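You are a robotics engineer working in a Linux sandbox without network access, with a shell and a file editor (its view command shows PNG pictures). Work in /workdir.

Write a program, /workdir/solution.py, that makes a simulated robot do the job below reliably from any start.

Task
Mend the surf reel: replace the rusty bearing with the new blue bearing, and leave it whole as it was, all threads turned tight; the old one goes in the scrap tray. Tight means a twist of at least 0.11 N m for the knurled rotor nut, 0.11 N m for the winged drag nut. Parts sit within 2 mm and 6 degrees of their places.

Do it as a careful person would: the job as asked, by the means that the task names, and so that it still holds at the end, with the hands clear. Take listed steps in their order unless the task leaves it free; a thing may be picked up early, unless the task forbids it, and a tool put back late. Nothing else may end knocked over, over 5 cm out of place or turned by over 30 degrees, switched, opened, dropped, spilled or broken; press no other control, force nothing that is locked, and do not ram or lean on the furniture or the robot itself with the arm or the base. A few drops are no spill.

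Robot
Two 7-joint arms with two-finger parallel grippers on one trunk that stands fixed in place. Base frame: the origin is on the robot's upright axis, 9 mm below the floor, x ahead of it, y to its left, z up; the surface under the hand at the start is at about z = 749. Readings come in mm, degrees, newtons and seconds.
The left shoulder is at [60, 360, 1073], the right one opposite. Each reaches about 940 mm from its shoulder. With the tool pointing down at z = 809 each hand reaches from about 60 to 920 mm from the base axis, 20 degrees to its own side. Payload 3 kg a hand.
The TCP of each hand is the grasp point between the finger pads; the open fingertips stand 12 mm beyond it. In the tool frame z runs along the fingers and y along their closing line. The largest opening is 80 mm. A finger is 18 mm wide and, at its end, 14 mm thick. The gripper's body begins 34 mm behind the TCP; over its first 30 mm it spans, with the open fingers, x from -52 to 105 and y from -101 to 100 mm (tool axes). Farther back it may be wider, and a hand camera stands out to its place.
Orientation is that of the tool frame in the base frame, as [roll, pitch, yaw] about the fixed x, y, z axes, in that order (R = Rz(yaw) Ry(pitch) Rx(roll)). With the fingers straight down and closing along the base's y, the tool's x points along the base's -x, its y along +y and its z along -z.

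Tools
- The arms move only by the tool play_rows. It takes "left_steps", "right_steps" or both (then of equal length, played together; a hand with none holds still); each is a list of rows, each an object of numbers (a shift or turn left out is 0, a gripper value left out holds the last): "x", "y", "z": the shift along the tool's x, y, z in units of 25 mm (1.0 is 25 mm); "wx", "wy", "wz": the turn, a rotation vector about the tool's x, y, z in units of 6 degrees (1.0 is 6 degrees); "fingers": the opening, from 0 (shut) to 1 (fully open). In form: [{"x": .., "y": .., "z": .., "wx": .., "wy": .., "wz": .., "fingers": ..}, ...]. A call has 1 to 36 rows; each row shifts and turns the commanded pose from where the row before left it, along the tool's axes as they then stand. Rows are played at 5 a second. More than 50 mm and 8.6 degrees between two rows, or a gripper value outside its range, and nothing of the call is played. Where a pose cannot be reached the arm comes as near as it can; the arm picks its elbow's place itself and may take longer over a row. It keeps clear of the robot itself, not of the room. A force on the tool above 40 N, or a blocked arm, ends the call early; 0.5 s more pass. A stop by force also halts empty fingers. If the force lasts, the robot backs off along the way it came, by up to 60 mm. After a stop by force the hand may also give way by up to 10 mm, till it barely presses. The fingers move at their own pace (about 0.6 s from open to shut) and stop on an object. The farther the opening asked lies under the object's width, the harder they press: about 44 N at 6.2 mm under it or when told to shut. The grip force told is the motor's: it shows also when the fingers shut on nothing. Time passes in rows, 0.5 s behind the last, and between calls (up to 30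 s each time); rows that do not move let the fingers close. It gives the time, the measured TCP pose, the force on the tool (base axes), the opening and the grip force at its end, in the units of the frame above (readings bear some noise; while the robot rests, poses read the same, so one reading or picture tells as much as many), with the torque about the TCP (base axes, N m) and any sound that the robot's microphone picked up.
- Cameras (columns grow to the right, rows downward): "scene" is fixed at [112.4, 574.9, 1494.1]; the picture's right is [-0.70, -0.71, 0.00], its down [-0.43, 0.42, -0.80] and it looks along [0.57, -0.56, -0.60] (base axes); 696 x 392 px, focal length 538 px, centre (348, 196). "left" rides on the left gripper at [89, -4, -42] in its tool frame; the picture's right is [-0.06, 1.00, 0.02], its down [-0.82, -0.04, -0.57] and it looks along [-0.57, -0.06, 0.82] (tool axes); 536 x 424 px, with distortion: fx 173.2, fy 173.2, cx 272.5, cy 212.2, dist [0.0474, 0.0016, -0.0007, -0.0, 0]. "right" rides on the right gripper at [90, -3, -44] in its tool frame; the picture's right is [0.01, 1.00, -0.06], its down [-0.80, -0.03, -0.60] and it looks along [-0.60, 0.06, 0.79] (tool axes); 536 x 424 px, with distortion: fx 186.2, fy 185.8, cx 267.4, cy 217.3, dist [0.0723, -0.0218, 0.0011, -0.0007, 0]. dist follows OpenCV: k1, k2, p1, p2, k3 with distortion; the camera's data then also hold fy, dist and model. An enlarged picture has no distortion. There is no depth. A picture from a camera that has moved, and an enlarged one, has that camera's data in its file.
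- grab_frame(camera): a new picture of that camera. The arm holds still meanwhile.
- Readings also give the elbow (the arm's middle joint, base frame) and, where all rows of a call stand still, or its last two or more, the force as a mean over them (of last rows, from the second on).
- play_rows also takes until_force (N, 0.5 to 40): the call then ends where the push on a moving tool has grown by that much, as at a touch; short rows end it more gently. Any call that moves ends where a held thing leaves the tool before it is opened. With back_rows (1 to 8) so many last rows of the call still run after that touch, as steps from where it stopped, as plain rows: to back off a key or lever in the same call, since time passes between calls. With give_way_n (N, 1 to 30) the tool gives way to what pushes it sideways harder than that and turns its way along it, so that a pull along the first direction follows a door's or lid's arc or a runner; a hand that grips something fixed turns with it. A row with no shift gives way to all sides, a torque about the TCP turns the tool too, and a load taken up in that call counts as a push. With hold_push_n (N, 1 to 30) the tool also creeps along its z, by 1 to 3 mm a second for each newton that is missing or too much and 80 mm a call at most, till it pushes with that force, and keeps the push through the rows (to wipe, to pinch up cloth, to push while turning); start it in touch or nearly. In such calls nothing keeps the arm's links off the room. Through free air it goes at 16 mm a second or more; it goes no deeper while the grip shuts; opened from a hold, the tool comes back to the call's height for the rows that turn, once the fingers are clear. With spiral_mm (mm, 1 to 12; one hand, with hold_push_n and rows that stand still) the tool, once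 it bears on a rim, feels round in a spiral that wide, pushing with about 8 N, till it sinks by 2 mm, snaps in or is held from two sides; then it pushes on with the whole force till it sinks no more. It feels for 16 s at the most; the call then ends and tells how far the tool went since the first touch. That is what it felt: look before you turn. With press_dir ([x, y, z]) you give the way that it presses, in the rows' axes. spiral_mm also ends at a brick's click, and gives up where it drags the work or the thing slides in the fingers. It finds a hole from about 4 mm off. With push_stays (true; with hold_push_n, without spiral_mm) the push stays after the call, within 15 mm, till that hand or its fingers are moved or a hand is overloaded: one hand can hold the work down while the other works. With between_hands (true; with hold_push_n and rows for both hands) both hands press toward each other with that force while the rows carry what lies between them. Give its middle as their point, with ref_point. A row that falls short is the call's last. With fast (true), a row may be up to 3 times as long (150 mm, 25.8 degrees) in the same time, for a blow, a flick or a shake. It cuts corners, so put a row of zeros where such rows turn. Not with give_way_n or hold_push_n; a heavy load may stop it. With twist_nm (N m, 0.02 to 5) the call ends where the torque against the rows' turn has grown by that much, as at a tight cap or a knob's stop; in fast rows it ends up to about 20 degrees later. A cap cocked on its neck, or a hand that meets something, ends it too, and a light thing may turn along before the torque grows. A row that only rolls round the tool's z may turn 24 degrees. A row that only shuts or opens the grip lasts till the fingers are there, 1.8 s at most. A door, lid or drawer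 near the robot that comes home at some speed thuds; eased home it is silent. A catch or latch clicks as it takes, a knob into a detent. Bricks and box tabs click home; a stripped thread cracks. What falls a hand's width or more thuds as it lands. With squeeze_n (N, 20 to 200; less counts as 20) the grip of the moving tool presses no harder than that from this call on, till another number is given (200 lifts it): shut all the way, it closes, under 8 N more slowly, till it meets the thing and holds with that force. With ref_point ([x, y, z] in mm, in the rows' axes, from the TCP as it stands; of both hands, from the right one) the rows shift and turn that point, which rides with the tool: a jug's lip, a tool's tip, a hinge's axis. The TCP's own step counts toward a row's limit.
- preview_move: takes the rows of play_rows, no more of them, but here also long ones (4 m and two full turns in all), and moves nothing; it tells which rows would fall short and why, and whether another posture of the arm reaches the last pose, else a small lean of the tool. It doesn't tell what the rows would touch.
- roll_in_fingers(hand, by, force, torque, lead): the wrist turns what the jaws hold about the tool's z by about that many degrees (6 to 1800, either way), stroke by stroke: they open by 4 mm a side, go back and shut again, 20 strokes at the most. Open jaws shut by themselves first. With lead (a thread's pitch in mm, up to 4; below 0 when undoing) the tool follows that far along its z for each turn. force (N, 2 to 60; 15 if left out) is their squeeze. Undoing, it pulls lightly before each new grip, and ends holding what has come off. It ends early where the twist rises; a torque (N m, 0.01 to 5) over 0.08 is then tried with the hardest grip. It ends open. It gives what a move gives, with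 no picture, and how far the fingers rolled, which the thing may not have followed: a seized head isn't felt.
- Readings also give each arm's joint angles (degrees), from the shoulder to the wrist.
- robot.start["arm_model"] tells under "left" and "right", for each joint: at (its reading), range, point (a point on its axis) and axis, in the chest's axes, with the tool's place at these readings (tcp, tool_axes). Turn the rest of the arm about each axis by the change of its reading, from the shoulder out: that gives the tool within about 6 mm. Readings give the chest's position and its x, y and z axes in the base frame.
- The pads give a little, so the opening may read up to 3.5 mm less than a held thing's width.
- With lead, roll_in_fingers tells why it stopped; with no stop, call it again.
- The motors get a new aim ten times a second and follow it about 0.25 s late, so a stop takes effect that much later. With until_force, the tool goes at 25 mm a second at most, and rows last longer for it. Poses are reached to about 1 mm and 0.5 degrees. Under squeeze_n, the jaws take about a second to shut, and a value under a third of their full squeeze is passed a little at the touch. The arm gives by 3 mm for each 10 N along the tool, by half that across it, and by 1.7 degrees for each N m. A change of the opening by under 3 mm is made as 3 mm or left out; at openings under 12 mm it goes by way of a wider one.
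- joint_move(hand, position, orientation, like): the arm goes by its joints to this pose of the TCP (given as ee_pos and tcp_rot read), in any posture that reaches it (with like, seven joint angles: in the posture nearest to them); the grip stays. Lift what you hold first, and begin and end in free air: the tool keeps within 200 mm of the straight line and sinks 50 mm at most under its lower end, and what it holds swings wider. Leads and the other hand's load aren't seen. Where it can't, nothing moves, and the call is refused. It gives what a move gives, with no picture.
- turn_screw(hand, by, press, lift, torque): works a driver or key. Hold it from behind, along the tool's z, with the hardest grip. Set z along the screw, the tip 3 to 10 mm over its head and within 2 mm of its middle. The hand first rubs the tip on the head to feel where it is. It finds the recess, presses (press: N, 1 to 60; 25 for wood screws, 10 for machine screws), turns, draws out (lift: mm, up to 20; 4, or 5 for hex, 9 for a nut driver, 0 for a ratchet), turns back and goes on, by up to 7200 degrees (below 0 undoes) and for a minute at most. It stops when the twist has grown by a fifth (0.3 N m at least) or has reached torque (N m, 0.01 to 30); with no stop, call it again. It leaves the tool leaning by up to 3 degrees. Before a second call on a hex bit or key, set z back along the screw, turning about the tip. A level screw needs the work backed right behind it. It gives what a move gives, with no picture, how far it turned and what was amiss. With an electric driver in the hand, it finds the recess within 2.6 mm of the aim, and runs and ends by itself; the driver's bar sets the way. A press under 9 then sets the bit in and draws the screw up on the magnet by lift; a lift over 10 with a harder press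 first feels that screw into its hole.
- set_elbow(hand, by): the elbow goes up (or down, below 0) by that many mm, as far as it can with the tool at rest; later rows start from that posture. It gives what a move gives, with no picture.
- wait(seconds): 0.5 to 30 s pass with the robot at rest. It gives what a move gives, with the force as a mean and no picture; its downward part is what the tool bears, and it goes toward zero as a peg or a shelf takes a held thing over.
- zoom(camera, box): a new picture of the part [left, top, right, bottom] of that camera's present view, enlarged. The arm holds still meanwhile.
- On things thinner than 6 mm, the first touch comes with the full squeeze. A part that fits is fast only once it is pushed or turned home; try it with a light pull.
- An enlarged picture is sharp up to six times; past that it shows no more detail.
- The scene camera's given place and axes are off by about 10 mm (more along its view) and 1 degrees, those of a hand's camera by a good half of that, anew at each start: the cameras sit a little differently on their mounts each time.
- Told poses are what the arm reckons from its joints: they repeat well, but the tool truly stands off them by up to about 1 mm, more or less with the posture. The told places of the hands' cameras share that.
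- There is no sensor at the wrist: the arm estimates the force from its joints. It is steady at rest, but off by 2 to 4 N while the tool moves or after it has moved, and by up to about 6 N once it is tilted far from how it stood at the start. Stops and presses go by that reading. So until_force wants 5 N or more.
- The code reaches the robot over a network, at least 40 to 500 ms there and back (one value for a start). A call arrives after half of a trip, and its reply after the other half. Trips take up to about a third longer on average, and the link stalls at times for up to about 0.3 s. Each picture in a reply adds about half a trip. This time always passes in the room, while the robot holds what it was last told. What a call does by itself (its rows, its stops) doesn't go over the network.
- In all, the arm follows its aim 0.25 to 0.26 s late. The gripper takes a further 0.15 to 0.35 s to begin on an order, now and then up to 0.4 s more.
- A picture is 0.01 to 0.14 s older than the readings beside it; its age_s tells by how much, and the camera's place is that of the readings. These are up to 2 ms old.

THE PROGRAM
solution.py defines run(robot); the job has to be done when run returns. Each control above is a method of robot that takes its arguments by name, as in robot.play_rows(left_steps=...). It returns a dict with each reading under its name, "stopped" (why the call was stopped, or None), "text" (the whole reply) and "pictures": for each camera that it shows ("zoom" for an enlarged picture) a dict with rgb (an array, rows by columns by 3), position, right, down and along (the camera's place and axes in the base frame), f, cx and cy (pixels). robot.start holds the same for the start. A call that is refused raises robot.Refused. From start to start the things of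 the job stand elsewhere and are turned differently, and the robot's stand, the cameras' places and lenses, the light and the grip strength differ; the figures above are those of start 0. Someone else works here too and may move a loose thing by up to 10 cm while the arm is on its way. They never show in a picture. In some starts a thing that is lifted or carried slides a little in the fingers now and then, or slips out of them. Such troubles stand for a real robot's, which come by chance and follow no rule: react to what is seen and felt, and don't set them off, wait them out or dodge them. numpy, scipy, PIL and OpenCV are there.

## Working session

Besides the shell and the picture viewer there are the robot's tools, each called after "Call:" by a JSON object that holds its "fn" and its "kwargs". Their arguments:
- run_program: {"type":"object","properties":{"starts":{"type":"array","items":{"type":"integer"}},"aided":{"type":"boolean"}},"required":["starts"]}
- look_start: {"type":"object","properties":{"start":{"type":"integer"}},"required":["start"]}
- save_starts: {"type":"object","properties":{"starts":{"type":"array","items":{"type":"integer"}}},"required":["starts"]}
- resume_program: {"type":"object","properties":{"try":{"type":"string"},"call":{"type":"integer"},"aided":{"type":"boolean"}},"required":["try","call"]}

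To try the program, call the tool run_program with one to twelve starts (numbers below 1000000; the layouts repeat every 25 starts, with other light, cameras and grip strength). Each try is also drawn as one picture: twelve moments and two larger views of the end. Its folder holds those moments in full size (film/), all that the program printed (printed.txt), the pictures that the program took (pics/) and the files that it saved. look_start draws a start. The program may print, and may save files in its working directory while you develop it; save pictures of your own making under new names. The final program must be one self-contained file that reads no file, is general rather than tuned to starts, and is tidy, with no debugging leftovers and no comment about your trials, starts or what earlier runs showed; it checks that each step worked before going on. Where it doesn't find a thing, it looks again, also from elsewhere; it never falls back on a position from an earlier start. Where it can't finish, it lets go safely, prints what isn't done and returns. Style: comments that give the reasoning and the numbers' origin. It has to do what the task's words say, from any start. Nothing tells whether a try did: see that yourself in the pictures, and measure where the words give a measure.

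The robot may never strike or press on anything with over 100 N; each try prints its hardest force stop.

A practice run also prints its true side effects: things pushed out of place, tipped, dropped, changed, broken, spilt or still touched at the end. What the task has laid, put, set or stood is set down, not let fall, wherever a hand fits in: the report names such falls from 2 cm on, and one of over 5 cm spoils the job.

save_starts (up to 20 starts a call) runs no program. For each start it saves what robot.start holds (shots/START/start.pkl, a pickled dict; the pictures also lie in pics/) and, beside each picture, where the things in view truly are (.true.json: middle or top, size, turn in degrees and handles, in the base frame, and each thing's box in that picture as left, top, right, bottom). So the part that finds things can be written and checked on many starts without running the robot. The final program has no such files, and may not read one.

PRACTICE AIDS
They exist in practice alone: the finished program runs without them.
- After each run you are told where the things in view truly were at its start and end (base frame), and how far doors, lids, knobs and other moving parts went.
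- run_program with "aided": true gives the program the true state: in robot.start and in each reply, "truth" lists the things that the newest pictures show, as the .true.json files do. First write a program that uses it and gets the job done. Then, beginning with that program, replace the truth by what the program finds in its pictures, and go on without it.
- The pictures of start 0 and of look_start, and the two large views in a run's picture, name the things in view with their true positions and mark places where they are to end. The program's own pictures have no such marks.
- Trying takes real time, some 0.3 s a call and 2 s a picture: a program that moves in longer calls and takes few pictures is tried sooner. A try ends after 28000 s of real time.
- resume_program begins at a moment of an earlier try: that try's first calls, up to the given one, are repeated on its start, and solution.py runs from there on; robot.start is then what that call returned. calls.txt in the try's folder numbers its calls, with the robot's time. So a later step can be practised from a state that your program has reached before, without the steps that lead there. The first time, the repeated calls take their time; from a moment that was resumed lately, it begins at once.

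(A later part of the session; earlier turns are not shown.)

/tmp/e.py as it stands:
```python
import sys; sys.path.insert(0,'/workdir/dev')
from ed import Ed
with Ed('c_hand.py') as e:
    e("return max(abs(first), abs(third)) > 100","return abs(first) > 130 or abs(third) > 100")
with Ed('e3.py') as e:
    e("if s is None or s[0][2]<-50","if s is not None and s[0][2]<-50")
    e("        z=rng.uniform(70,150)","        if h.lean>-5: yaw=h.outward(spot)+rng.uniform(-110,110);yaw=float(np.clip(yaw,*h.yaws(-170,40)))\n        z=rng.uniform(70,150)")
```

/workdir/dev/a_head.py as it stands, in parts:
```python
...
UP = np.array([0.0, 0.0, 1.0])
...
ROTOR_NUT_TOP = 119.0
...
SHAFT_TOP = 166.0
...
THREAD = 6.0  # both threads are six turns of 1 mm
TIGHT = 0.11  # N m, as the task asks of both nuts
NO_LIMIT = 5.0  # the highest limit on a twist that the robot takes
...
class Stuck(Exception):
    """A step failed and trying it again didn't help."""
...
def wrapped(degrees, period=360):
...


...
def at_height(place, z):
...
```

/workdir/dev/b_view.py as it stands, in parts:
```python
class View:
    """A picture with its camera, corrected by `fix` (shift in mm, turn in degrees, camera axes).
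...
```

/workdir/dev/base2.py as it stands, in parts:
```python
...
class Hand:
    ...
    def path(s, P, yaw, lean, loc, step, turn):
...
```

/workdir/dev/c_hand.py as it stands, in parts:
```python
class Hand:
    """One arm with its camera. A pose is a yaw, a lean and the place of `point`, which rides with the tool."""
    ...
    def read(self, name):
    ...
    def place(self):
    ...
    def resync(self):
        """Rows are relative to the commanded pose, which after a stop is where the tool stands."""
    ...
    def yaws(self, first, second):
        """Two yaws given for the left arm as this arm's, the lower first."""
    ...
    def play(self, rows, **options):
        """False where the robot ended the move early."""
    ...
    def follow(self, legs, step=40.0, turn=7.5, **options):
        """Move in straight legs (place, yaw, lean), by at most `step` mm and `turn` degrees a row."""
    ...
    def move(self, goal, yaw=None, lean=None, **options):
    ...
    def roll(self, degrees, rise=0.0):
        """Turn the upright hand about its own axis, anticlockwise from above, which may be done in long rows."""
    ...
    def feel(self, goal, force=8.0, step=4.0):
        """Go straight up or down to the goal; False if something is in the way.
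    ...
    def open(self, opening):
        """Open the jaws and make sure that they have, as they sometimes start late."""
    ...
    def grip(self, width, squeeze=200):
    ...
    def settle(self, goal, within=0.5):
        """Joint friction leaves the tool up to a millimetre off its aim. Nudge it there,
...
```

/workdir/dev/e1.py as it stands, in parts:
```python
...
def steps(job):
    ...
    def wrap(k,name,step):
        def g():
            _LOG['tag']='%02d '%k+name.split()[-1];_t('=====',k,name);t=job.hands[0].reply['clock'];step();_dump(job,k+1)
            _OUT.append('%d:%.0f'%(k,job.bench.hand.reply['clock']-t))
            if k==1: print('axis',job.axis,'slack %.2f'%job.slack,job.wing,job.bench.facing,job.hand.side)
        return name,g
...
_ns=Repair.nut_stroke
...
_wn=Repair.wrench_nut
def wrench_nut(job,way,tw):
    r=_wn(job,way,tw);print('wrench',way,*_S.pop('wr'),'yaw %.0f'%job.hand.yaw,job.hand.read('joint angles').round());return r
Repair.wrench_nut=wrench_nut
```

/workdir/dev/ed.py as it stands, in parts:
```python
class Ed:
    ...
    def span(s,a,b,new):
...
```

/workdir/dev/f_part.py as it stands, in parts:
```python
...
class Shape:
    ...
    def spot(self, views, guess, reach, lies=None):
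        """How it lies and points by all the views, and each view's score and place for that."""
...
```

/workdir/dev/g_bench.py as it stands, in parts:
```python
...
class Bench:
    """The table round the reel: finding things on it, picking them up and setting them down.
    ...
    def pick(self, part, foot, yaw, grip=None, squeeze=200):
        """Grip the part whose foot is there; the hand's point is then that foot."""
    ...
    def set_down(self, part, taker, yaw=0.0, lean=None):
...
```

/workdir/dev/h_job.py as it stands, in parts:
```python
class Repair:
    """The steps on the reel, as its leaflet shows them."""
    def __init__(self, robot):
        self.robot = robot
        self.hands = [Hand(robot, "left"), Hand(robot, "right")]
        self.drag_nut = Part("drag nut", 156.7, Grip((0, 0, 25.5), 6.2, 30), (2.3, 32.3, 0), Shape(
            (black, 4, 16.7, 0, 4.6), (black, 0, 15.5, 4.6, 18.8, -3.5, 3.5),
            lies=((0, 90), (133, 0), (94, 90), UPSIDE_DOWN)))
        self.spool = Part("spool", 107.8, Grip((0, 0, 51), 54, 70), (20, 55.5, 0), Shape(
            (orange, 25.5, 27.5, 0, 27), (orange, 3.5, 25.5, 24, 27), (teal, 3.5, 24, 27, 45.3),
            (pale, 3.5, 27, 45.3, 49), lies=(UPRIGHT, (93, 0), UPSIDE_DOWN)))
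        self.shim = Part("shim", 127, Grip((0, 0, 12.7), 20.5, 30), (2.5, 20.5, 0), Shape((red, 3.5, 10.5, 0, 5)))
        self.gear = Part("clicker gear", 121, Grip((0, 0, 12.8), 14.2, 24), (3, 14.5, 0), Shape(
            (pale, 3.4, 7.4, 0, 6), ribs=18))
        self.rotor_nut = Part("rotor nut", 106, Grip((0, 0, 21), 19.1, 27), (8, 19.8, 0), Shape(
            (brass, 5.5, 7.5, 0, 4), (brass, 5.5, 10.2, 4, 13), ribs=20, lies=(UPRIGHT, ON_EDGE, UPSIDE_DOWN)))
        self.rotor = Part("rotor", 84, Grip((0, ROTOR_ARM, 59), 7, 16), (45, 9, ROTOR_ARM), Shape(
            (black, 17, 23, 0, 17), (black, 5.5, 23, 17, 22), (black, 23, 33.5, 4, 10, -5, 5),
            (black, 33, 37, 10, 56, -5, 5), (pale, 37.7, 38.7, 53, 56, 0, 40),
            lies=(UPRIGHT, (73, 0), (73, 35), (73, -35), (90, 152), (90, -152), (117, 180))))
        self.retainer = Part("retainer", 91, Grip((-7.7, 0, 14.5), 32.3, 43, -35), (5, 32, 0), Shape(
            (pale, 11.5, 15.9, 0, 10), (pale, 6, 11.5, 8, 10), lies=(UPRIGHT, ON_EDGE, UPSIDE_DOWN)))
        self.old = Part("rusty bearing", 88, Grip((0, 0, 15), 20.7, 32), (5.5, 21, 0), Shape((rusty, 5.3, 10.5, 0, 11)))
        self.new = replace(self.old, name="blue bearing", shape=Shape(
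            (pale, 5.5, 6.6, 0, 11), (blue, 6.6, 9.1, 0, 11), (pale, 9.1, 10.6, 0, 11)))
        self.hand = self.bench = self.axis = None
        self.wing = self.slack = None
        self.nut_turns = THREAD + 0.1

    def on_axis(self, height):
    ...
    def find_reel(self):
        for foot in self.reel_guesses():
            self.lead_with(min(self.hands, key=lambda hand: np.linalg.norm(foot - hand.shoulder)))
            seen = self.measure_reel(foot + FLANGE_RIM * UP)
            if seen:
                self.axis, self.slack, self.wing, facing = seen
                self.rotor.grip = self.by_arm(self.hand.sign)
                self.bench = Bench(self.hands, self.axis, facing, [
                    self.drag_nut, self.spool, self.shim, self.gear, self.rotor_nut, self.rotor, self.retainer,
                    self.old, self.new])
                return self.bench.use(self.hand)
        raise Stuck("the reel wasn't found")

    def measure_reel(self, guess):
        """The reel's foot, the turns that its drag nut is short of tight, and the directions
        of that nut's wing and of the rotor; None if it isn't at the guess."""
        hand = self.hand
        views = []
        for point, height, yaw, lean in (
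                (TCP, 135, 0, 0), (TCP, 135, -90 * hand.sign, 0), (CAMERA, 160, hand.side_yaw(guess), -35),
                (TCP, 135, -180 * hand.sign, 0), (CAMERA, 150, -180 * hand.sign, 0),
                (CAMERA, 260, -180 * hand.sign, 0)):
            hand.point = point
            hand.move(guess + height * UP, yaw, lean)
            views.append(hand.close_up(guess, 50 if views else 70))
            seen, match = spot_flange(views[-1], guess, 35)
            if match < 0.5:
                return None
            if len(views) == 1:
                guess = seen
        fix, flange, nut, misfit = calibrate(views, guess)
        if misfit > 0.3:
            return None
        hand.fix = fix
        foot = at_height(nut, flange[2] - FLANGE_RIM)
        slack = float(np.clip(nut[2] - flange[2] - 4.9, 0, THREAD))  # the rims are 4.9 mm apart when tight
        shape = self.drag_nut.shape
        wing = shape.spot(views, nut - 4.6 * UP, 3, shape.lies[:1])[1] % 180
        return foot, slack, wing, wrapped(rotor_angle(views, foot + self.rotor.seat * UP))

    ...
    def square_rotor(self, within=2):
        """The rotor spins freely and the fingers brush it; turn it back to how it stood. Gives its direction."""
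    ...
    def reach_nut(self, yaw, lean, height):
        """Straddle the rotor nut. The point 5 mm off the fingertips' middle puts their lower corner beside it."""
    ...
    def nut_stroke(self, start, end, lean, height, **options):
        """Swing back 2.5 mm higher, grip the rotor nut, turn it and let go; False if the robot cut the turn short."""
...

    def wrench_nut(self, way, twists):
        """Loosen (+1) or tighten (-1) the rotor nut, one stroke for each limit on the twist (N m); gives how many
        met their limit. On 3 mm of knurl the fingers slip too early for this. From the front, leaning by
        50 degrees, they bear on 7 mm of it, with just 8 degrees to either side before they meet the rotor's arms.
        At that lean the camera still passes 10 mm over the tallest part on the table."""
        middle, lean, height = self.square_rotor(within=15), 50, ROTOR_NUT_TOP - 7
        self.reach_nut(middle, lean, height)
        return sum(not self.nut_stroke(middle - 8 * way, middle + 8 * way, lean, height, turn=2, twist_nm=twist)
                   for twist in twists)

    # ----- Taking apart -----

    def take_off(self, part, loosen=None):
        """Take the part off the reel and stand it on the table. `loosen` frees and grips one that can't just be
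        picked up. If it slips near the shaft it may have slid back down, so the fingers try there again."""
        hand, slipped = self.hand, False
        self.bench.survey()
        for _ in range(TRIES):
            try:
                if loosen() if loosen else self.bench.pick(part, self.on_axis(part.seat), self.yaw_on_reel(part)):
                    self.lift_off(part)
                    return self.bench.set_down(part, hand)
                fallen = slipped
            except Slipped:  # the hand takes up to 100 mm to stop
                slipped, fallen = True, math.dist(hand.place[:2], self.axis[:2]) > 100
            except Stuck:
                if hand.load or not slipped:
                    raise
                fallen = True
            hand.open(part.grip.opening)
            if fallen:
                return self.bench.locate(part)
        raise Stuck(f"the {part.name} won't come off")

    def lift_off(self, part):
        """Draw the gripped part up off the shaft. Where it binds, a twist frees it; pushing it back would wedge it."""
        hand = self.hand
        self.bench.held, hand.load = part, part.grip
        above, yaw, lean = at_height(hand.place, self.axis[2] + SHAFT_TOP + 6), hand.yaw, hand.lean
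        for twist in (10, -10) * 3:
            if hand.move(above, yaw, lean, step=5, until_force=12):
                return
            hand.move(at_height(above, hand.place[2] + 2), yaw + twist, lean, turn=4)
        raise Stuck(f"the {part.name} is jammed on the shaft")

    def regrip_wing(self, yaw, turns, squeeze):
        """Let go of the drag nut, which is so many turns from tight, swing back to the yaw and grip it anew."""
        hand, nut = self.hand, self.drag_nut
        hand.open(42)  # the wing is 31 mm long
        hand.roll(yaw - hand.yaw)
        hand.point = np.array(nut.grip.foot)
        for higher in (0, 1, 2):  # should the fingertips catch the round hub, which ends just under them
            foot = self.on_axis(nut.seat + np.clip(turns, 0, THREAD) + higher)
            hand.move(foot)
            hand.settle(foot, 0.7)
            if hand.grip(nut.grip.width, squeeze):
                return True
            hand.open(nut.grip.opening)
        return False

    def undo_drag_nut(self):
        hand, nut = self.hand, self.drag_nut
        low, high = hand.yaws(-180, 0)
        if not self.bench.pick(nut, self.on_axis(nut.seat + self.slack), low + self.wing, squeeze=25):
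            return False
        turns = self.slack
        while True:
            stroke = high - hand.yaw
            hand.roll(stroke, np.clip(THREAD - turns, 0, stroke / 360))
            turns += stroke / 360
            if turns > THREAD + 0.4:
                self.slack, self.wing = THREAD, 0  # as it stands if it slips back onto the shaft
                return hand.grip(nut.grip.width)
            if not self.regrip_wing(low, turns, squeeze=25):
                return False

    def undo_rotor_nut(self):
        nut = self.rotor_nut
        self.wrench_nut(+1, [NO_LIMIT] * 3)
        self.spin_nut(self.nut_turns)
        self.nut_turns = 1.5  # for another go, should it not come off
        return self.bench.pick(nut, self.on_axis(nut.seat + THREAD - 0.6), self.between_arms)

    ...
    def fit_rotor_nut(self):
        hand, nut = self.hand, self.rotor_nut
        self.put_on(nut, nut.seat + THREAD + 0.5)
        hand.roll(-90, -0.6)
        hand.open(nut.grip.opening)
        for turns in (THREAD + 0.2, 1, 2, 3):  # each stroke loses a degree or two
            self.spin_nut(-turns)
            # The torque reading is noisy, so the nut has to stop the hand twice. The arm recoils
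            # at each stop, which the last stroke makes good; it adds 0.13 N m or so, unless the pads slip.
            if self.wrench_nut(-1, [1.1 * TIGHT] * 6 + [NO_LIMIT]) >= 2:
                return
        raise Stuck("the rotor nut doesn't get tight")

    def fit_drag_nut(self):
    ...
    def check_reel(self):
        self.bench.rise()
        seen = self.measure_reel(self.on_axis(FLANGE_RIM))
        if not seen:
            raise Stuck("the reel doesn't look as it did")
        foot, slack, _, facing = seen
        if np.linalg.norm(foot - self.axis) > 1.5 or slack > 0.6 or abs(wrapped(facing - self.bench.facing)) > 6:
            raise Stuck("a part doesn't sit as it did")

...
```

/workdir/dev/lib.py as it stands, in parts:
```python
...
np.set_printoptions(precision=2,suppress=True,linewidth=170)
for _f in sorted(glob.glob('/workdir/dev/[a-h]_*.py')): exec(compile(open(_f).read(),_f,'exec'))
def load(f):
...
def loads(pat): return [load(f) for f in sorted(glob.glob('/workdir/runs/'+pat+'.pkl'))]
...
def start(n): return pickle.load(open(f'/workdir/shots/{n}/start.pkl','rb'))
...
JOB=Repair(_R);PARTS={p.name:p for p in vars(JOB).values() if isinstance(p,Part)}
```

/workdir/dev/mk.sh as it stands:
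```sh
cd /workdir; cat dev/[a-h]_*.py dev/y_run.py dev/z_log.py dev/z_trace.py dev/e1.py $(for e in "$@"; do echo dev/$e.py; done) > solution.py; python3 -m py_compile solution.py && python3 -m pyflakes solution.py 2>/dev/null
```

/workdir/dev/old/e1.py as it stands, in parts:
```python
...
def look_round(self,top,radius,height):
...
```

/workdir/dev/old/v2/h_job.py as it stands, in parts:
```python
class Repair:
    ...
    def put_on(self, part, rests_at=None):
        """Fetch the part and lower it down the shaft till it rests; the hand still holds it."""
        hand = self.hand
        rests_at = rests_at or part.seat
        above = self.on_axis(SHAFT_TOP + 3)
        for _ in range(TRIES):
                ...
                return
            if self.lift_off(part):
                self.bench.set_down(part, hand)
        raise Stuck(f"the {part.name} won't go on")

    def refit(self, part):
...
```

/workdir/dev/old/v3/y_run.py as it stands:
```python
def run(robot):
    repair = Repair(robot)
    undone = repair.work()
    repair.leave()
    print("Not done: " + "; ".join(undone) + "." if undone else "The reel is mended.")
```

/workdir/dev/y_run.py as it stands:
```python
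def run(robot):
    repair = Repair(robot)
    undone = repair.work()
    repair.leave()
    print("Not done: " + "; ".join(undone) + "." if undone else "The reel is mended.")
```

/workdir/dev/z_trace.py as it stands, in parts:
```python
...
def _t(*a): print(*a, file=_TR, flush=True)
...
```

```bash
cd /workdir; awk "/===== 7 /{f=1} /===== 8 /{f=0} f" runs/075_start178/trace.txt | grep -v "feel\|settle\|travel" | sed 's/ err=.*//' | head -90
```

```text
===== 7 take off the rotor nut
    roll -180 -> True #230 t=385.6 l at=[  0.  -0. 268.] y=-180 l=0 w=24.1 g=0 F=[-0.9  2.2  1.1] Tz=-0.12 j=[  77.  -26.   54. -124.]
    move -5.0 50 -> True #235 t=396.9 l at=[  0.4   0.3 145.3] y=-5 l=50 w=24.1 g=0 F=[-1.5  1.8 -0.6] Tz=-0.15 j=[ 43. -12.  36. 119.]
    move -> True #236 t=397.6 l at=[ -0.5  -0.4 144.9] y=-5 l=50 w=24.1 g=0 F=[-1.1  1.9 -0.8] Tz=-0.14 j=[ 43. -12.  36. 119.]
    move -> True #237 t=398.4 l at=[ -0.5  -0.4 144.9] y=-5 l=50 w=24.1 g=0 F=[-1.1  1.9 -0.8] Tz=-0.14 j=[ 43. -12.  36. 119.]
    move -> True #238 t=399.1 l at=[  0.5   0.7 145.2] y=-5 l=50 w=24.1 g=0 F=[-0.6  2.2 -0.5] Tz=-0.13 j=[ 43. -12.  36. 119.]
    move -> True #239 t=399.9 l at=[ -0.5  -0.3 145. ] y=-5 l=50 w=24.1 g=0 F=[-0.8  2.2  0.2] Tz=-0.13 j=[ 43. -12.  36. 119.]
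    move -> True #240 t=400.7 l at=[  0.3  -0.4 145. ] y=-5 l=50 w=24.1 g=0 F=[-0.8  2.4 -0.8] Tz=-0.04 j=[ 43. -12.  36. 119.]
    move -> True #241 t=401.4 l at=[  0.4   0.8 145. ] y=-5 l=50 w=24.1 g=0 F=[-0.2  2.6 -0.7] Tz=-0.17 j=[ 43. -12.  36. 119.]
    move -5.0 50 -> True #242 t=403.6 l at=[  0.2   0.4 114. ] y=-5 l=50 w=24.1 g=0 F=[-0.6  1.6 -1.8] Tz=0.05 j=[ 47. -16.  42. 119.]
    grip 19.1 -> True #244 t=406.5 l at=[ -0.2   0.  111.8] y=-13 l=50 w=19.4 g=27 F=[ 0.6  1.  -1. ] Tz=0.01 j=[ 55. -25.  50. 111.]
    move 3.0 50 -> True #245 t=408.6 l at=[ -0.8  -0.  111.9] y=3 l=50 w=19.3 g=27 F=[-2.  -0.6 -0.8] Tz=-0.12 j=[ 59. -23.  52. 116.]
    grip 19.1 -> True #250 t=413.0 l at=[ -0.3   0.1 112.3] y=-13 l=50 w=19.3 g=27 F=[-1.7 -0.1 -1.3] Tz=-0.05 j=[ 58. -27.  52. 109.]
    move 3.0 50 -> True #251 t=415.2 l at=[ -0.8   0.1 112.3] y=3 l=50 w=19.3 g=27 F=[-2.8 -0.1  0.2] Tz=-0.37 j=[ 59. -23.  52. 116.]
    grip 19.1 -> True #256 t=419.4 l at=[ -0.4   0.2 112.1] y=-13 l=50 w=19.4 g=27 F=[-2.3 -0.3  0.5] Tz=-0.05 j=[ 58. -27.  52. 109.]
    move 3.0 50 -> True #257 t=421.5 l at=[ -0.9  -0.1 112.2] y=3 l=50 w=19.3 g=27 F=[-3.3  0.4 -1.2] Tz=-0.39 j=[ 59. -23.  52. 116.]
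    move -95.0 25 -> True #263 t=432.3 l at=[  0.1   0.3 144.6] y=-95 l=25 w=25.4 g=0 F=[-0.4  1.9  0.5] Tz=-0.11 j=[ 83. -39.  83. -39.]
    move -95.0 25 -> True #264 t=434.3 l at=[  0.2   0.4 118.2] y=-95 l=25 w=25.4 g=0 F=[ 0.8  2.  -0.1] Tz=-0.15 j=[ 78. -38.  82. -40.]
    grip 19.1 -> True #266 t=437.8 l at=[  0.1   0.5 116.1] y=-139 l=25 w=19.1 g=27 F=[0.3 1.1 0.8] Tz=-0.08 j=[ 80. -28.  82. -89.]
    move -51.0 25 -> True #267 t=440.7 l at=[ -0.2   0.1 116.4] y=-51 l=25 w=19.3 g=27 F=[-4.6  3.2 -0.6] Tz=0.11 j=[ 66. -35.  65.  19.]
    grip 19.1 -> True #270 t=447.1 l at=[  0.3   0.3 116.1] y=-139 l=25 w=19.3 g=27 F=[0.7 1.1 0.9] Tz=-0.09 j=[ 80. -28.  82. -89.]
    move -51.0 25 -> True #271 t=450.1 l at=[ -0.3   0.2 116.3] y=-51 l=25 w=19.4 g=27 F=[0.6 2.4 0.6] Tz=-0.14 j=[ 66. -35.  65.  20.]
    grip 19.1 -> True #274 t=456.1 l at=[  0.1   0.2 116.1] y=-139 l=25 w=19.4 g=27 F=[ 0.1  0.3 -0.7] Tz=-0.09 j=[ 80. -28.  82. -89.]
    move -51.0 25 -> True #275 t=459.2 l at=[ -0.2   0.2 116. ] y=-51 l=25 w=19.4 g=27 F=[ 0.   0.3 -0.8] Tz=-0.18 j=[ 66. -35.  64.  19.]
    grip 19.1 -> True #278 t=465.2 l at=[ -0.1  -0.  115.7] y=-139 l=25 w=19.3 g=27 F=[1.  0.6 0.3] Tz=-0.05 j=[ 79. -28.  82. -89.]
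    move -51.0 25 -> True #279 t=468.3 l at=[ -0.1   0.1 116. ] y=-51 l=25 w=19.4 g=27 F=[-1.3 -1.4 -2.4] Tz=-0.16 j=[ 66. -35.  64.  19.]
    grip 19.1 -> True #282 t=474.4 l at=[ -0.1  -0.  115.6] y=-139 l=25 w=19.4 g=28 F=[ 1.  -0.9 -0.6] Tz=-0.1 j=[ 79. -28.  82. -89.]
    move -51.0 25 -> True #283 t=477.3 l at=[  0.1  -0.2 115.8] y=-51 l=25 w=19.4 g=27 F=[ 0.3 -0.2 -1.1] Tz=-0.17 j=[ 65. -34.  63.  19.]
    grip 19.1 -> True #286 t=483.4 l at=[  0.1   0.3 115.6] y=-139 l=25 w=19.4 g=27 F=[-0.7  0.3  0.2] Tz=-0.12 j=[ 79. -28.  82. -89.]
    move -51.0 25 -> True #287 t=486.4 l at=[ -0.3   0.3 115.9] y=-51 l=25 w=19.4 g=27 F=[-0.7  1.1  0.3] Tz=-0.22 j=[ 64. -34.  62.  19.]
    grip 19.1 -> True #290 t=492.5 l at=[  0.1   0.3 116. ] y=-139 l=25 w=19.4 g=27 F=[-0.1  0.  -1.3] Tz=-0.25 j=[ 79. -28.  82. -89.]
    move -51.0 25 -> True #291 t=495.4 l at=[ -0.2   0.1 116.2] y=-51 l=25 w=19.4 g=27 F=[-2.8  3.6 -1.3] Tz=-0.26 j=[ 64. -34.  62.  19.]
    grip 19.1 -> True #294 t=501.5 l at=[  0.3   0.4 115.9] y=-139 l=25 w=19.4 g=27 F=[1.9 0.1 1.2] Tz=-0.15 j=[ 78. -28.  81. -90.]
    move -51.0 25 -> True #295 t=504.5 l at=[ -0.6   0.3 116. ] y=-51 l=25 w=19.4 g=27 F=[-3.   3.4 -0.1] Tz=-0.24 j=[ 64. -34.  62.  19.]
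    grip 19.1 -> True #298 t=510.5 l at=[  0.2   0.1 115.4] y=-139 l=25 w=19.4 g=27 F=[-0.5  0.1 -1.3] Tz=-0.14 j=[ 79. -28.  81. -89.]
    move -51.0 25 -> True #299 t=513.5 l at=[ -0.2   0.2 115.8] y=-51 l=25 w=19.4 g=27 F=[-3.  -0.4 -0.6] Tz=-0.09 j=[ 64. -34.  62.  18.]
    grip 19.1 -> True #302 t=519.5 l at=[ -0.1   0.4 116. ] y=-139 l=25 w=19.4 g=27 F=[ 1.  -2.2 -0.2] Tz=-0.26 j=[ 78. -28.  81. -89.]
    move -51.0 25 -> True #303 t=522.5 l at=[ -0.2   0.1 116.4] y=-51 l=25 w=19.4 g=27 F=[-4.2  1.8 -1.7] Tz=0.04 j=[ 63. -34.  61.  19.]
    grip 19.1 -> True #306 t=528.5 l at=[  0.2   0.3 115.8] y=-139 l=25 w=19.4 g=27 F=[ 0.5 -1.3 -0.3] Tz=-0.1 j=[ 78. -28.  81. -89.]
    move -51.0 25 -> True #307 t=531.5 l at=[ -0.4   0.3 116.3] y=-51 l=25 w=19.4 g=27 F=[-4.2  1.7 -0.1] Tz=-0.02 j=[ 63. -33.  61.  18.]
    grip 19.1 -> True #310 t=537.4 l at=[  0.1   0.5 116.3] y=-139 l=25 w=19.4 g=27 F=[ 1.4 -1.1 -0.9] Tz=-0.16 j=[ 78. -28.  81. -90.]
    move -51.0 25 -> True #311 t=540.3 l at=[ -0.2   0.4 116.2] y=-51 l=25 w=19.3 g=26 F=[-3.2  0.   0.7] Tz=-0.03 j=[ 63. -33.  61.  18.]
    grip 19.1 -> True #314 t=546.4 l at=[ -0.3   0.  115.9] y=-139 l=25 w=19.4 g=27 F=[-0.5  1.3 -0.5] Tz=0.05 j=[ 78. -28.  80. -90.]
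    move -51.0 25 -> True #315 t=549.5 l at=[ -0.1   0.  116.1] y=-51 l=25 w=19.4 g=27 F=[-0.9 -2.8 -0.1] Tz=0.02 j=[ 63. -33.  61.  18.]
    grip 19.1 -> True #318 t=555.6 l at=[  0.1   0.3 116.2] y=-139 l=25 w=19.4 g=27 F=[ 1.2 -1.2  0.1] Tz=-0.07 j=[ 77. -28.  80. -90.]
    move -51.0 25 -> True #319 t=558.6 l at=[ -0.3   0.2 116.3] y=-51 l=25 w=19.4 g=27 F=[-3.2  1.1 -0.9] Tz=-0.12 j=[ 62. -33.  60.  18.]
    grip 19.1 -> True #322 t=564.8 l at=[ -0.1  -0.2 115.2] y=-139 l=25 w=19.4 g=27 F=[ 0.5  1.7 -0.2] Tz=-0.04 j=[ 77. -28.  80. -90.]
    move -51.0 25 -> True #323 t=567.8 l at=[ -0.   -0.1 115.6] y=-51 l=25 w=19.3 g=27 F=[-0.3  0.  -1.3] Tz=-0.29 j=[ 62. -33.  60.  18.]
    grip 19.1 -> True #326 t=573.8 l at=[  0.2   0.  115.6] y=-139 l=25 w=19.4 g=26 F=[-0.8  1.  -0.2] Tz=-0.09 j=[ 78. -28.  80. -90.]
    move -51.0 25 -> True #327 t=576.8 l at=[ -0.1   0.2 115.8] y=-51 l=25 w=19.3 g=26 F=[-4.   0.2  0.1] Tz=-0.16 j=[ 62. -32.  60.  18.]
    grip 19.1 -> True #330 t=582.9 l at=[  0.2   0.2 115.8] y=-139 l=25 w=19.4 g=27 F=[ 1.7 -0.6  0.3] Tz=-0.13 j=[ 77. -28.  80. -90.]
    move -51.0 25 -> True #331 t=585.8 l at=[ -0.4   0.1 116. ] y=-51 l=25 w=19.4 g=27 F=[-2.8  1.3 -1.5] Tz=-0.14 j=[ 62. -32.  60.  18.]
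    grip 19.1 -> True #334 t=591.7 l at=[  0.2   0.1 115.9] y=-139 l=25 w=19.4 g=27 F=[ 0.9 -1.7  0.1] Tz=-0.15 j=[ 77. -28.  79. -90.]
    move -51.0 25 -> True #335 t=594.6 l at=[ -0.1   0.2 116.3] y=-51 l=25 w=19.4 g=27 F=[-3.7  0.6 -1.3] Tz=-0.06 j=[ 61. -32.  59.  17.]
    grip 19.1 -> True #338 t=600.7 l at=[  0.1   0.2 115.6] y=-139 l=25 w=19.4 g=26 F=[-1.  -0.3  0. ] Tz=-0.17 j=[ 77. -27.  80. -90.]
    move -51.0 25 -> True #339 t=603.7 l at=[ -0.3   0.2 116.2] y=-51 l=25 w=19.4 g=27 F=[-0.4  0.2 -1. ] Tz=-0.29 j=[ 61. -32.  58.  18.]
    grip 19.1 -> True #342 t=609.8 l at=[  0.2   0.2 115.1] y=-139 l=25 w=19.4 g=27 F=[ 0.8  0.  -0.2] Tz=-0.1 j=[ 77. -28.  80. -90.]
    move -51.0 25 -> True #343 t=612.8 l at=[ -0.3   0.  115.6] y=-51 l=25 w=19.4 g=27 F=[-1.2  2.7 -0.7] Tz=-0.27 j=[ 61. -32.  58.  17.]
    grip 19.1 -> True #346 t=618.8 l at=[  0.1   0.3 115.5] y=-139 l=25 w=19.3 g=27 F=[ 1.6 -0.4 -1.2] Tz=0.04 j=[ 77. -27.  79. -90.]
    move -51.0 25 -> True #347 t=621.8 l at=[ -0.1   0.1 115.7] y=-51 l=25 w=19.4 g=27 F=[-4.2  1.1 -1. ] Tz=-0.1 j=[ 60. -32.  58.  18.]
    grip 19.1 -> True #350 t=627.8 l at=[  0.1   0.3 115.8] y=-139 l=25 w=19.4 g=27 F=[-0.5 -0.1 -0.4] Tz=-0.24 j=[ 77. -28.  79. -90.]
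    move -51.0 25 -> True #351 t=630.9 l at=[ -0.3   0.2 116.1] y=-51 l=25 w=19.4 g=27 F=[-1.4  1.5 -1.5] Tz=-0.23 j=[ 60. -31.  58.  17.]
    grip 19.1 -> True #354 t=637.0 l at=[  0.2   0.4 115.8] y=-139 l=25 w=19.6 g=27 F=[ 0.6  1.3 -1.5] Tz=-0.17 j=[ 77. -28.  80. -90.]
    move -51.0 25 -> True #355 t=639.9 l at=[ -0.3   0.2 116.1] y=-51 l=25 w=19.6 g=27 F=[ 0.4  0.2 -1.1] Tz=-0.2 j=[ 60. -32.  58.  17.]
    grip 19.1 -> True #358 t=646.3 l at=[  0.2   0.3 115.6] y=-139 l=25 w=19.6 g=27 F=[-0.6  1.2 -1. ] Tz=0.02 j=[ 77. -27.  79. -90.]
    move -51.0 25 -> True #359 t=649.2 l at=[ -0.3   0.3 115.8] y=-51 l=25 w=19.6 g=27 F=[-2.5  1.9  0.2] Tz=-0.06 j=[ 60. -31.  58.  18.]
    grip 19.1 -> True #362 t=655.5 l at=[  0.2   0.2 115.9] y=-139 l=25 w=19.6 g=27 F=[-1.1 -0.7  1.1] Tz=-0.1 j=[ 76. -27.  78. -91.]
    move -51.0 25 -> True #363 t=658.4 l at=[  0.    0.4 116. ] y=-51 l=25 w=19.6 g=27 F=[-1.8  1.6 -1.4] Tz=0.04 j=[ 60. -31.  57.  17.]
    move -95.0 0.0 -> True #368 t=668.5 l at=[ -0.3  -0.1 120.4] y=-95 l=0 w=27.5 g=0 F=[-1.   0.9  0.8] Tz=-0.15 j=[ 67. -23.  62. -35.]
    move -95.0 0.0 -> True #369 t=669.7 l at=[  0.1   0.5 111.3] y=-95 l=0 w=27.5 g=0 F=[-0.3  1.8 -0.1] Tz=-0.17 j=[ 66. -23.  62. -35.]
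    grip 19.1 200 -> True #370 t=670.8 l at=[  0.1   0.5 111.3] y=-95 l=0 w=19.4 g=27 F=[-0.2  1.8  0. ] Tz=-0.17 j=[ 66. -23.  62. -35.]
  pick rotor nut -95.0 -> True #370 t=670.8 l at=[  0.1  -0.  111.4] y=-95 l=0 w=19.4 g=27 F=[-0.2  1.8  0. ] Tz=-0.17 j=[ 66. -23.  62. -35.]
    move -> True #371 t=672.4 l at=[ -0.    0.7 136.4] y=-95 l=0 w=19.4 g=27 F=[-0.4  1.3 -1.3] Tz=-0.16 j=[ 68. -24.  60. -36.]
DROP rotor nut 0
   TRUTH None knurled rotor nut [ -0.8   0.1 111.8] -> [ -0.8   0.1 117.8] -64.0 0
    roll 180 -> True #378 t=682.9 l at=[ -0.2   0.7 267.8] y=0 l=0 w=25.4 g=0 F=[ 1.   2.5 -0.4] Tz=-0.1 j=[ 64. -21.  42.  50.]
    move -3.5 50 -> True #383 t=689.6 l at=[  0.4   0.3 145.2] y=-4 l=50 w=25.4 g=0 F=[-0.1  1.4 -0.6] Tz=-0.16 j=[ 44. -13.  36. 118.]
    move -> True #384 t=690.4 l at=[ -0.5   0.3 145.2] y=-4 l=50 w=25.4 g=0 F=[ 0.7  1.5 -1.3] Tz=-0.24 j=[ 44. -13.  36. 118.]
    move -> True #385 t=691.2 l at=[  0.5   0.4 144.4] y=-4 l=50 w=25.4 g=0 F=[ 1.   1.5 -0.5] Tz=-0.21 j=[ 44. -13.  36. 118.]
    move -> True #386 t=691.9 l at=[ -0.8  -0.6 145.3] y=-4 l=50 w=25.4 g=0 F=[ 1.2  1.3 -1. ] Tz=-0.18 j=[ 44. -13.  36. 118.]
    move -> True #387 t=692.7 l at=[  0.7   0.6 144.2] y=-4 l=50 w=25.4 g=0 F=[0.1 1.2 0.3] Tz=-0.14 j=[ 44. -13.  36. 118.]
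    move -> True #388 t=693.4 l at=[ -0.7  -0.7 145.4] y=-4 l=50 w=25.4 g=0 F=[-0.1  2.   0.2] Tz=-0.23 j=[ 44. -13.  36. 118.]
    move -> True #389 t=694.2 l at=[  0.5   0.4 145.1] y=-4 l=50 w=25.4 g=0 F=[-0.8  2.4  1. ] Tz=-0.31 j=[ 44. -13.  36. 118.]
    move -3.5 50 -> True #390 t=696.3 l at=[  0.3   0.  114.5] y=-4 l=50 w=25.4 g=0 F=[-0.9  2.3 -1.1] Tz=-0.24 j=[ 48. -16.  43. 118.]
    grip 19.1 -> True #392 t=699.2 l at=[  0.    0.2 112.2] y=-12 l=50 w=19.4 g=28 F=[-1.9  2.5 -1.1] Tz=-0.24 j=[ 56. -25.  50. 111.]
    move 4.5 50 -> True #393 t=701.4 l at=[  0.4  -0.1 112.2] y=4 l=50 w=19.8 g=28 F=[-0.8  2.8 -0.7] Tz=-0.26 j=[ 59. -23.  52. 116.]
    grip 19.1 -> True #398 t=705.6 l at=[ -0.   -0.1 112. ] y=-12 l=50 w=19.4 g=27 F=[ 0.7  0.9 -1.1] Tz=-0.23 j=[ 58. -27.  52. 109.]
    move 4.5 50 -> True #399 t=707.7 l at=[  0.4  -0.  111.9] y=4 l=50 w=19.8 g=27 F=[0.8 2.1 0.2] Tz=-0.4 j=[ 60. -23.  52. 116.]
    grip 19.1 -> True #404 t=712.1 l at=[ -0.2   0.2 111.3] y=-12 l=50 w=19.4 g=27 F=[ 0.1  1.6 -0.8] Tz=-0.14 j=[ 58. -27.  53. 109.]
    move 4.5 50 -> True #405 t=714.3 l at=[  0.2   0.1 111.4] y=4 l=50 w=19.8 g=27 F=[-0.7  2.  -1.4] Tz=-0.23 j=[ 60. -23.  53. 116.]
```

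```bash
cd /workdir; sed -n '250,262p' runs/075_start178/calls.txt; cat > dev/e6.py <<'EOF'
def run(robot):
    job=_S['job']=Repair(robot);h,o=job.hands;job.axis=ax=np.array(AX);job.hand=h;F=-5;job.bench=Bench(job.hands,ax,F,[])
    Z=lambda z:ax+z*UP
    h.yaw=3;h.resync();h.point=np.array([5.,0,12]);print(h.place-ax,h.yaw,h.lean)
    h.open(25)
    def look():
        r=robot.grab_frame(camera=h.side)
        return '/'.join('%.0f'%wrapped(t.get('yaw')+95) for t in r.get('truth') or [] if 'rotor nut' in t['name'])
    def st(way,mid,sw,lean,z,turn):
        if abs(h.lean-lean)>2 or abs(h.yaw-mid)>50:
            if h.lean<30: h.follow([(Z(118.5),y,h.lean) for y in (h.yaw,F-90)])
            job.reach_nut(mid,lean,z)
        r=_ns(job,mid-way*sw,mid+way*sw,lean,z,turn=turn);return look()
    V={'deep slow':(F,8,50,112,2),'deep fast':(F,8,50,112,8),'deep long':(F,22,50,112,7.5),'deep long slow':(F,22,50,112,2),'shallow':(F-90,44,25,116,7.5),'shallow slow':(F-90,44,25,116,2),'shallow short':(F-90,8,25,116,2)}
    print(look(),'deep fast undo',*[st(1,*V['deep fast']) for k in range(3)])
    for name,v in V.items():
        u=[st(1,F-90,25,25,116,7.5)]
        print(name,'undo',*u,'do',*[st(-1,*v) for k in range(8 if v[1]<10 else 4)],flush=True)
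_I=Hand.__init__
def _init(self,robot,side):
    robot.start.setdefault('pictures',{});robot.start['pictures']=robot.start['pictures'] or {};robot.start['pictures'].setdefault(side,None);_I(self,robot,side)
Hand.__init__=_init
EOF
python3 -c "
import pickle;print('AX=',pickle.load(open('runs/075_start178/state07.pk','rb'))['job']['axis'].round(2).tolist())" | tee -a dev/e6.py; sh dev/mk.sh e6
```

```text
250 413.0 s play_rows
251 415.2 s play_rows
252 416.3 s play_rows
253 416.4 s grab_frame
254 416.4 s grab_frame
255 418.4 s play_rows
256 419.4 s play_rows
257 421.5 s play_rows
258 422.7 s play_rows
259 422.7 s grab_frame
260 422.8 s grab_frame
261 429.0 s play_rows
262 429.8 s play_rows
AX= [652.81, 46.9, 734.2]
```

Call:
{"fn": "resume_program", "kwargs": {"try": "075_start178", "call": 257, "aided": true}}

```text
start 178: the program ran to its end; ended at 907 s after 303 calls; force stops 0; side effects: none; picture: runs/076_start178/film.png
truly, at the start (base frame, mm): blue bearing middle [540.0, 142.0, 739.0], turned 134.0 degrees; surf reel rotor middle [661.0, 46.0, 845.0], turned -95.0 degrees; surf reel spool middle [652.0, 47.0, 866.0], turned -95.0 degrees; winged drag nut middle [652.0, 47.0, 901.0], turned -116.0 degrees; scrap tray top [618.0, -129.0, 737.0], turned -114.0 degrees; scrap tray middle [618.0, -129.0, 744.0], turned -114.0 degrees
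truly, at the end (base frame, mm): blue bearing middle [540.0, 142.0, 739.0], turned 134.0 degrees; surf reel rotor middle [661.0, 45.0, 845.0], turned -102.0 degrees; clicker gear middle [483.0, 157.0, 736.0], turned 2.0 degrees; red spool shim middle [533.0, 207.0, 736.0], turned 10.0 degrees; surf reel spool middle [503.0, -13.0, 758.0], turned -90.0 degrees; knurled rotor nut middle [652.0, 47.0, 846.0], turned -91.0 degrees; winged drag nut middle [534.0, 78.0, 743.0], turned -165.0 degrees; scrap tray top [618.0, -129.0, 737.0], turned -114.0 degrees; scrap tray middle [618.0, -129.0, 744.0], turned -114.0 degrees; surf reel leaflet middle [934.0, -76.0, 866.0], turned -105.0 degrees; fly reel spool middle [810.0, 315.0, 753.0], turned -117.0 degrees; red pawl middle [627.0, 371.0, 737.0], turned -20.0 degrees; bronze click wheel middle [617.0, 416.0, 737.0], turned -115.0 degrees
[ -1.   -0.1 112.2] 3 49.80000000000001
1 deep fast undo 15 32 47
deep slow undo 97 do 80 62 46 30 14 1 0 0
deep fast undo 13 do 1 0 0 0 0 0 0 0
deep long undo 13 do 0 0 0 0
deep long slow undo 12 do 0 0 0 0
shallow undo 12 do 0 0 0 0
shallow slow undo 12 do 0 0 0 0
shallow short undo 12 do 5 4 4 4 4 4 4 4
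```

```bash
cd /workdir; grep -il "crack" runs/*/trace.txt | head; grep -h "sound\|heard\|microphone" runs/07[3-6]*/trace.txt | sed 's/[0-9.]\+/N/g' | sort | uniq -c | head; python3 - <<'EOF'
import sys; sys.path.insert(0,'/workdir/dev'); from ed import Ed
with Ed('h_job.py') as e:
    e.span('    def wrench_nut(self, way, twists):','    # ----- Taking apart -----','''    def wrench_nut(self, strokes):
        """Loosen or tighten the rotor nut by strokes (from, to, limit on the twist); gives how many met their
        limit. On 3 mm of knurl the pads may slip at about the twist asked. From the front, leaning by 50 degrees,
        they bear on all of it, and the camera still passes 10 mm over the tallest part on the table."""
        middle, lean, height = self.square_rotor(within=15), 50, ROTOR_NUT_TOP - 7
        self.reach_nut(middle, lean, height)
        return sum(not self.nut_stroke(middle + start, middle + end, lean, height, turn=abs(end - start) / 6,
                                       twist_nm=limit) for start, end, limit in strokes)

''')
    e("self.wrench_nut(+1, [NO_LIMIT] * 3)","self.wrench_nut([(-22, 22, NO_LIMIT)] * 2)")
    e.span("            # The torque reading is noisy, so","                return\n        raise Stuck(\"the rotor nut doesn't get tight\")",'''            if self.wrench_nut(2 * proofs + 2 * [(22, -22, NO_LIMIT)]) >= 2:
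''')
    e("        for turns in (THREAD + 0.2, 1, 2, 3):","""        # The torque reading is noisy and drifts with the pose, so the proofs are short and two must stop the hand.
        # The arm recoils by a degree at each stop; the last strokes therefore go on till the pads slip.
        proofs = [(start, start - 16, 1.1 * TIGHT) for start in (22, 8, -6)]
        for turns in (THREAD + 0.2, 1, 2, 3):""")
    e("self.nut_turns = THREAD + 0.1","self.nut_turns = THREAD + 0.3")
    e.span('    def undo_drag_nut(self):','    def undo_rotor_nut(self):','''    def undo_drag_nut(self):
        """Half a turn at a time, rising with the thread, and 0.4 turn past its end for the error in `slack`."""
        hand, nut = self.hand, self.drag_nut
        low, high = hand.yaws(-180, 0)
        foot, free = self.on_axis(nut.seat + min(self.slack, THREAD)), THREAD + 0.4
        _, wing, _, _ = nut.shape.spot(self.bench.look_round(foot, 50), foot, 3, nut.shape.lies[:1])
        gripped = self.bench.pick(nut, foot, low + wing % 180, squeeze=25)
        while gripped and self.slack < free:
            stroke = high - hand.yaw
            hand.roll(stroke, np.clip(THREAD - self.slack, 0, stroke / 360))
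            self.slack += stroke / 360
            gripped = self.slack >= free or self.regrip_wing(low, self.slack, squeeze=25)
        return gripped and hand.grip(nut.grip.width)

''')
    e("self.wing = self.slack = None","self.slack = None")
    e("self.axis, self.slack, self.wing, facing = seen","self.axis, self.slack, facing = seen")
    e("foot, slack, _, facing = seen","foot, slack, facing = seen")
    e('''        shape = self.drag_nut.shape
        wing = shape.spot(views, nut - 4.6 * UP, 3, shape.lies[:1])[1] % 180
        return foot, slack, wing, wrapped''','''        return foot, slack, wrapped''')
    e('''the turns that its drag nut is short of tight, and the directions
        of that nut's wing and of the rotor; None''','''the turns that its drag nut is short of tight, and the rotor's direction;
        None''')
    e('''                    self.lift_off(part)
                    return self.bench.set_down(part, hand)
                fallen = slipped
''','''                    if self.lift_off(part):
                        return self.bench.set_down(part, hand)
                fallen = slipped and not hand.load
''')
    e('''                return
            hand.move(at_height(above, hand.place[2] + 2), yaw + twist, lean, turn=4)
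        raise Stuck(f"the {part.name} is jammed on the shaft")
''','''                return True
            hand.move(at_height(above, hand.place[2] + 2), yaw + twist, lean, turn=4)
        hand.move(hand.place)  # stop pulling
        return False
''')
    e('''                    self.lift_off(part)
                    self.bench.set_down(part, hand)
            except Slipped:  # perhaps''','''                    if not self.lift_off(part):
                        raise Stuck(f"the {part.name} is jammed on the shaft")
                    self.bench.set_down(part, hand)
            except Slipped:  # perhaps''')
with Ed('e1.py') as e:
    e("job.wing,","")
    e("def wrench_nut(job,way,tw):\n    r=_wn(job,way,tw);print('wrench',way,","def wrench_nut(job,tw):\n    r=_wn(job,tw);print('wrench',")
EOF
cat dev/lib.py; cat > /tmp/w.py <<'EOF'
exec(open('/workdir/dev/lib.py').read())
import glob,pickle
sh=JOB.drag_nut.shape
for d in sorted(glob.glob('/workdir/runs/06[58]_start*')+glob.glob('/workdir/runs/07[35]_start*')):
    n=d.split('/')[-1];st=pickle.load(open(d+'/state01.pk','rb'));j=st['job']
    vs=loads(n+'/v00[0-6]_00-*');w=np.median(vs[6].rgb,(0,1))
    two=[View(vs[k].picture,st['hands'][0][1],w) for k in (0,3)]
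    foot=j['axis']+(156.7+j['slack'])*UP
    r=sh.spot(two,foot,3,sh.lies[:1]);print(n,j['wing'],wrapped(r[1]-j['wing'],180),r[2].round(2))
EOF
python3 /tmp/w.py
```

```text
import glob,pickle,os,sys,json
import numpy as np,cv2
from PIL import Image
np.set_printoptions(precision=2,suppress=True,linewidth=170)
for _f in sorted(glob.glob('/workdir/dev/[a-h]_*.py')): exec(compile(open(_f).read(),_f,'exec'))
def load(f):
    d=pickle.load(open(f,'rb'));d['picture']['rgb']=cv2.imdecode(np.frombuffer(d['picture']['rgb'],np.uint8),1);d['view']=View(d['picture'],d['fix']);d['file']=f
    d['tr']={}
    for t in d['truth'] or []: d['tr'].setdefault(t['name'],t)
    return d
def loads(pat): return [load(f) for f in sorted(glob.glob('/workdir/runs/'+pat+'.pkl'))]
def sheet(ims,cols,w=268,out='/workdir/pics/m.png',labels=None):
    ims=[np.clip(np.nan_to_num(i),0,255).astype(np.uint8) for i in ims];ims=[i if i.ndim==3 else np.dstack([i]*3) for i in ims]
    h=int(ims[0].shape[0]*w/ims[0].shape[1]);ims=[cv2.resize(i,(w,h),interpolation=cv2.INTER_AREA if w<i.shape[1] else cv2.INTER_CUBIC) for i in ims]
    for i,l in zip(ims,labels or []): cv2.putText(i,str(l),(2,12),0,.45,(255,255,0),1)
    while len(ims)%cols: ims.append(ims[0]*0)
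    Image.fromarray(np.vstack([np.hstack(ims[i:i+cols]) for i in range(0,len(ims),cols)])).save(out)
def truth(n):
    o={}
    for f in glob.glob(f'/workdir/shots/{n}/**/*.true.json',recursive=True):
        d=json.load(open(f)); d=d if isinstance(d,list) else d.get('things',d)
        for t in d: o.setdefault(t['name'],t)
    return o
def start(n): return pickle.load(open(f'/workdir/shots/{n}/start.pkl','rb'))
def dots(im,view,P,col=(255,0,255)):
    for u,v in view.project(np.asarray(P).reshape(-1,3)):
        if 0<=u<im.shape[1]-1 and 0<=v<im.shape[0]-1: im[int(round(v)),int(round(u))]=col
    return im
class _R: start=start(1)
JOB=Repair(_R);PARTS={p.name:p for p in vars(JOB).values() if isinstance(p,Part)}Traceback (most recent call last):
  File "/tmp/w.py", line 6, in <module>
    vs=loads(n+'/v00[0-6]_00-*');w=np.median(vs[6].rgb,(0,1))
                                             ^^^^^^^^^
AttributeError: 'dict' object has no attribute 'rgb'
```

```bash
cd /workdir; sed -i "s/vs\[6\].rgb/vs[6]['view'].rgb/; s/vs\[k\].picture/vs[k]['picture']/" /tmp/w.py; python3 /tmp/w.py
```

```text
065_start101 178.0 0.0 [0.82 0.8 ]
065_start102 60.0 3.0 [0.78 0.72]
065_start104 95.0 2.0 [0.81 0.77]
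065_start107 68.0 1.0 [0.76 0.7 ]
065_start108 91.0 -1.0 [0.83 0.79]
065_start110 171.0 0.0 [0.77 0.7 ]
068_start150 91.0 0.0 [0.84 0.82]
068_start151 178.0 0.0 [0.83 0.77]
068_start152 61.0 0.0 [0.78 0.75]
068_start153 64.0 1.0 [0.8  0.73]
068_start154 96.0 1.0 [0.8  0.81]
068_start155 14.0 0.0 [0.75 0.7 ]
068_start156 87.0 0.0 [0.82 0.77]
068_start157 68.0 0.0 [0.75 0.7 ]
068_start158 91.0 0.0 [0.84 0.78]
068_start159 22.0 1.0 [0.79 0.74]
068_start160 169.0 2.0 [0.79 0.74]
068_start161 108.0 0.0 [0.82 0.76]
073_start161 108.0 0.0 [0.83 0.77]
073_start175 91.0 0.0 [0.78 0.79]
073_start176 178.0 0.0 [0.78 0.73]
073_start177 61.0 1.0 [0.76 0.75]
075_start178 64.0 1.0 [0.76 0.69]
075_start179 97.0 1.0 [0.79 0.78]
075_start180 16.0 0.0 [0.8  0.73]
075_start181 87.0 -1.0 [0.82 0.78]
075_start182 68.0 1.0 [0.75 0.71]
075_start183 90.0 1.0 [0.83 0.77]
```

```bash
cd /workdir; python3 - <<'EOF'
import sys; sys.path.insert(0,'/workdir/dev'); from ed import Ed
with Ed('e7.py') as e:
    e("_FROM[1]=12\n",'''_tv=Bench.travel;_DONE2=set()
def travel(b,goal,yaw,lean=0.0,point=None,opening=None):
    h=b.hand;part=b.held
    if not h.load or np.linalg.norm(goal-b.axis-(SHAFT_TOP+3)*UP)>.01 or part.name in _DONE2: return _tv(b,goal,yaw,lean,point,opening)
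    _DONE2.add(part.name);mode=(len(_DONE2)+int(b.axis[0]))%3
    if mode: _tv(b,goal+8*UP,yaw,lean)
    if mode==2: h.move(goal);h.settle(goal);h.feel(goal-6*UP,force=6,step=1.5)
    print('LET GO on',part.name,mode,(h.place-b.axis).round());_t('DROP',part.name,mode)
    h.open(min(80,h.width+6));h.play([{}]*4)
    raise Slipped
Bench.travel=travel
''')
EOF
sh dev/mk.sh e7; sed -n '/def take_off/,/def regrip_wing/p' dev/h_job.py
```

```text
    def take_off(self, part, loosen=None):
        """Take the part off the reel and stand it on the table. `loosen` frees and grips one that can't just be
        picked up. If it slips near the shaft it may have slid back down, so the fingers try there again."""
        hand, slipped = self.hand, False
        self.bench.survey()
        for _ in range(TRIES):
            try:
                if loosen() if loosen else self.bench.pick(part, self.on_axis(part.seat), self.yaw_on_reel(part)):
                    if self.lift_off(part):
                        return self.bench.set_down(part, hand)
                fallen = slipped and not hand.load
            except Slipped:  # the hand takes up to 100 mm to stop
                slipped, fallen = True, math.dist(hand.place[:2], self.axis[:2]) > 100
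            except Stuck:
                if hand.load or not slipped:
                    raise
                fallen = True
            hand.open(part.grip.opening)
            if fallen:
                return self.bench.locate(part)
        raise Stuck(f"the {part.name} won't come off")

    def lift_off(self, part):
        """Draw the gripped part up off the shaft. Where it binds, a twist frees it; pushing it back would wedge it."""
        hand = self.hand
        self.bench.held, hand.load = part, part.grip
        above, yaw, lean = at_height(hand.place, self.axis[2] + SHAFT_TOP + 6), hand.yaw, hand.lean
        for twist in (10, -10) * 3:
            if hand.move(above, yaw, lean, step=5, until_force=12):
                return True
            hand.move(at_height(above, hand.place[2] + 2), yaw + twist, lean, turn=4)
        hand.move(hand.place)  # stop pulling
        return False

    def regrip_wing(self, yaw, turns, squeeze):
```

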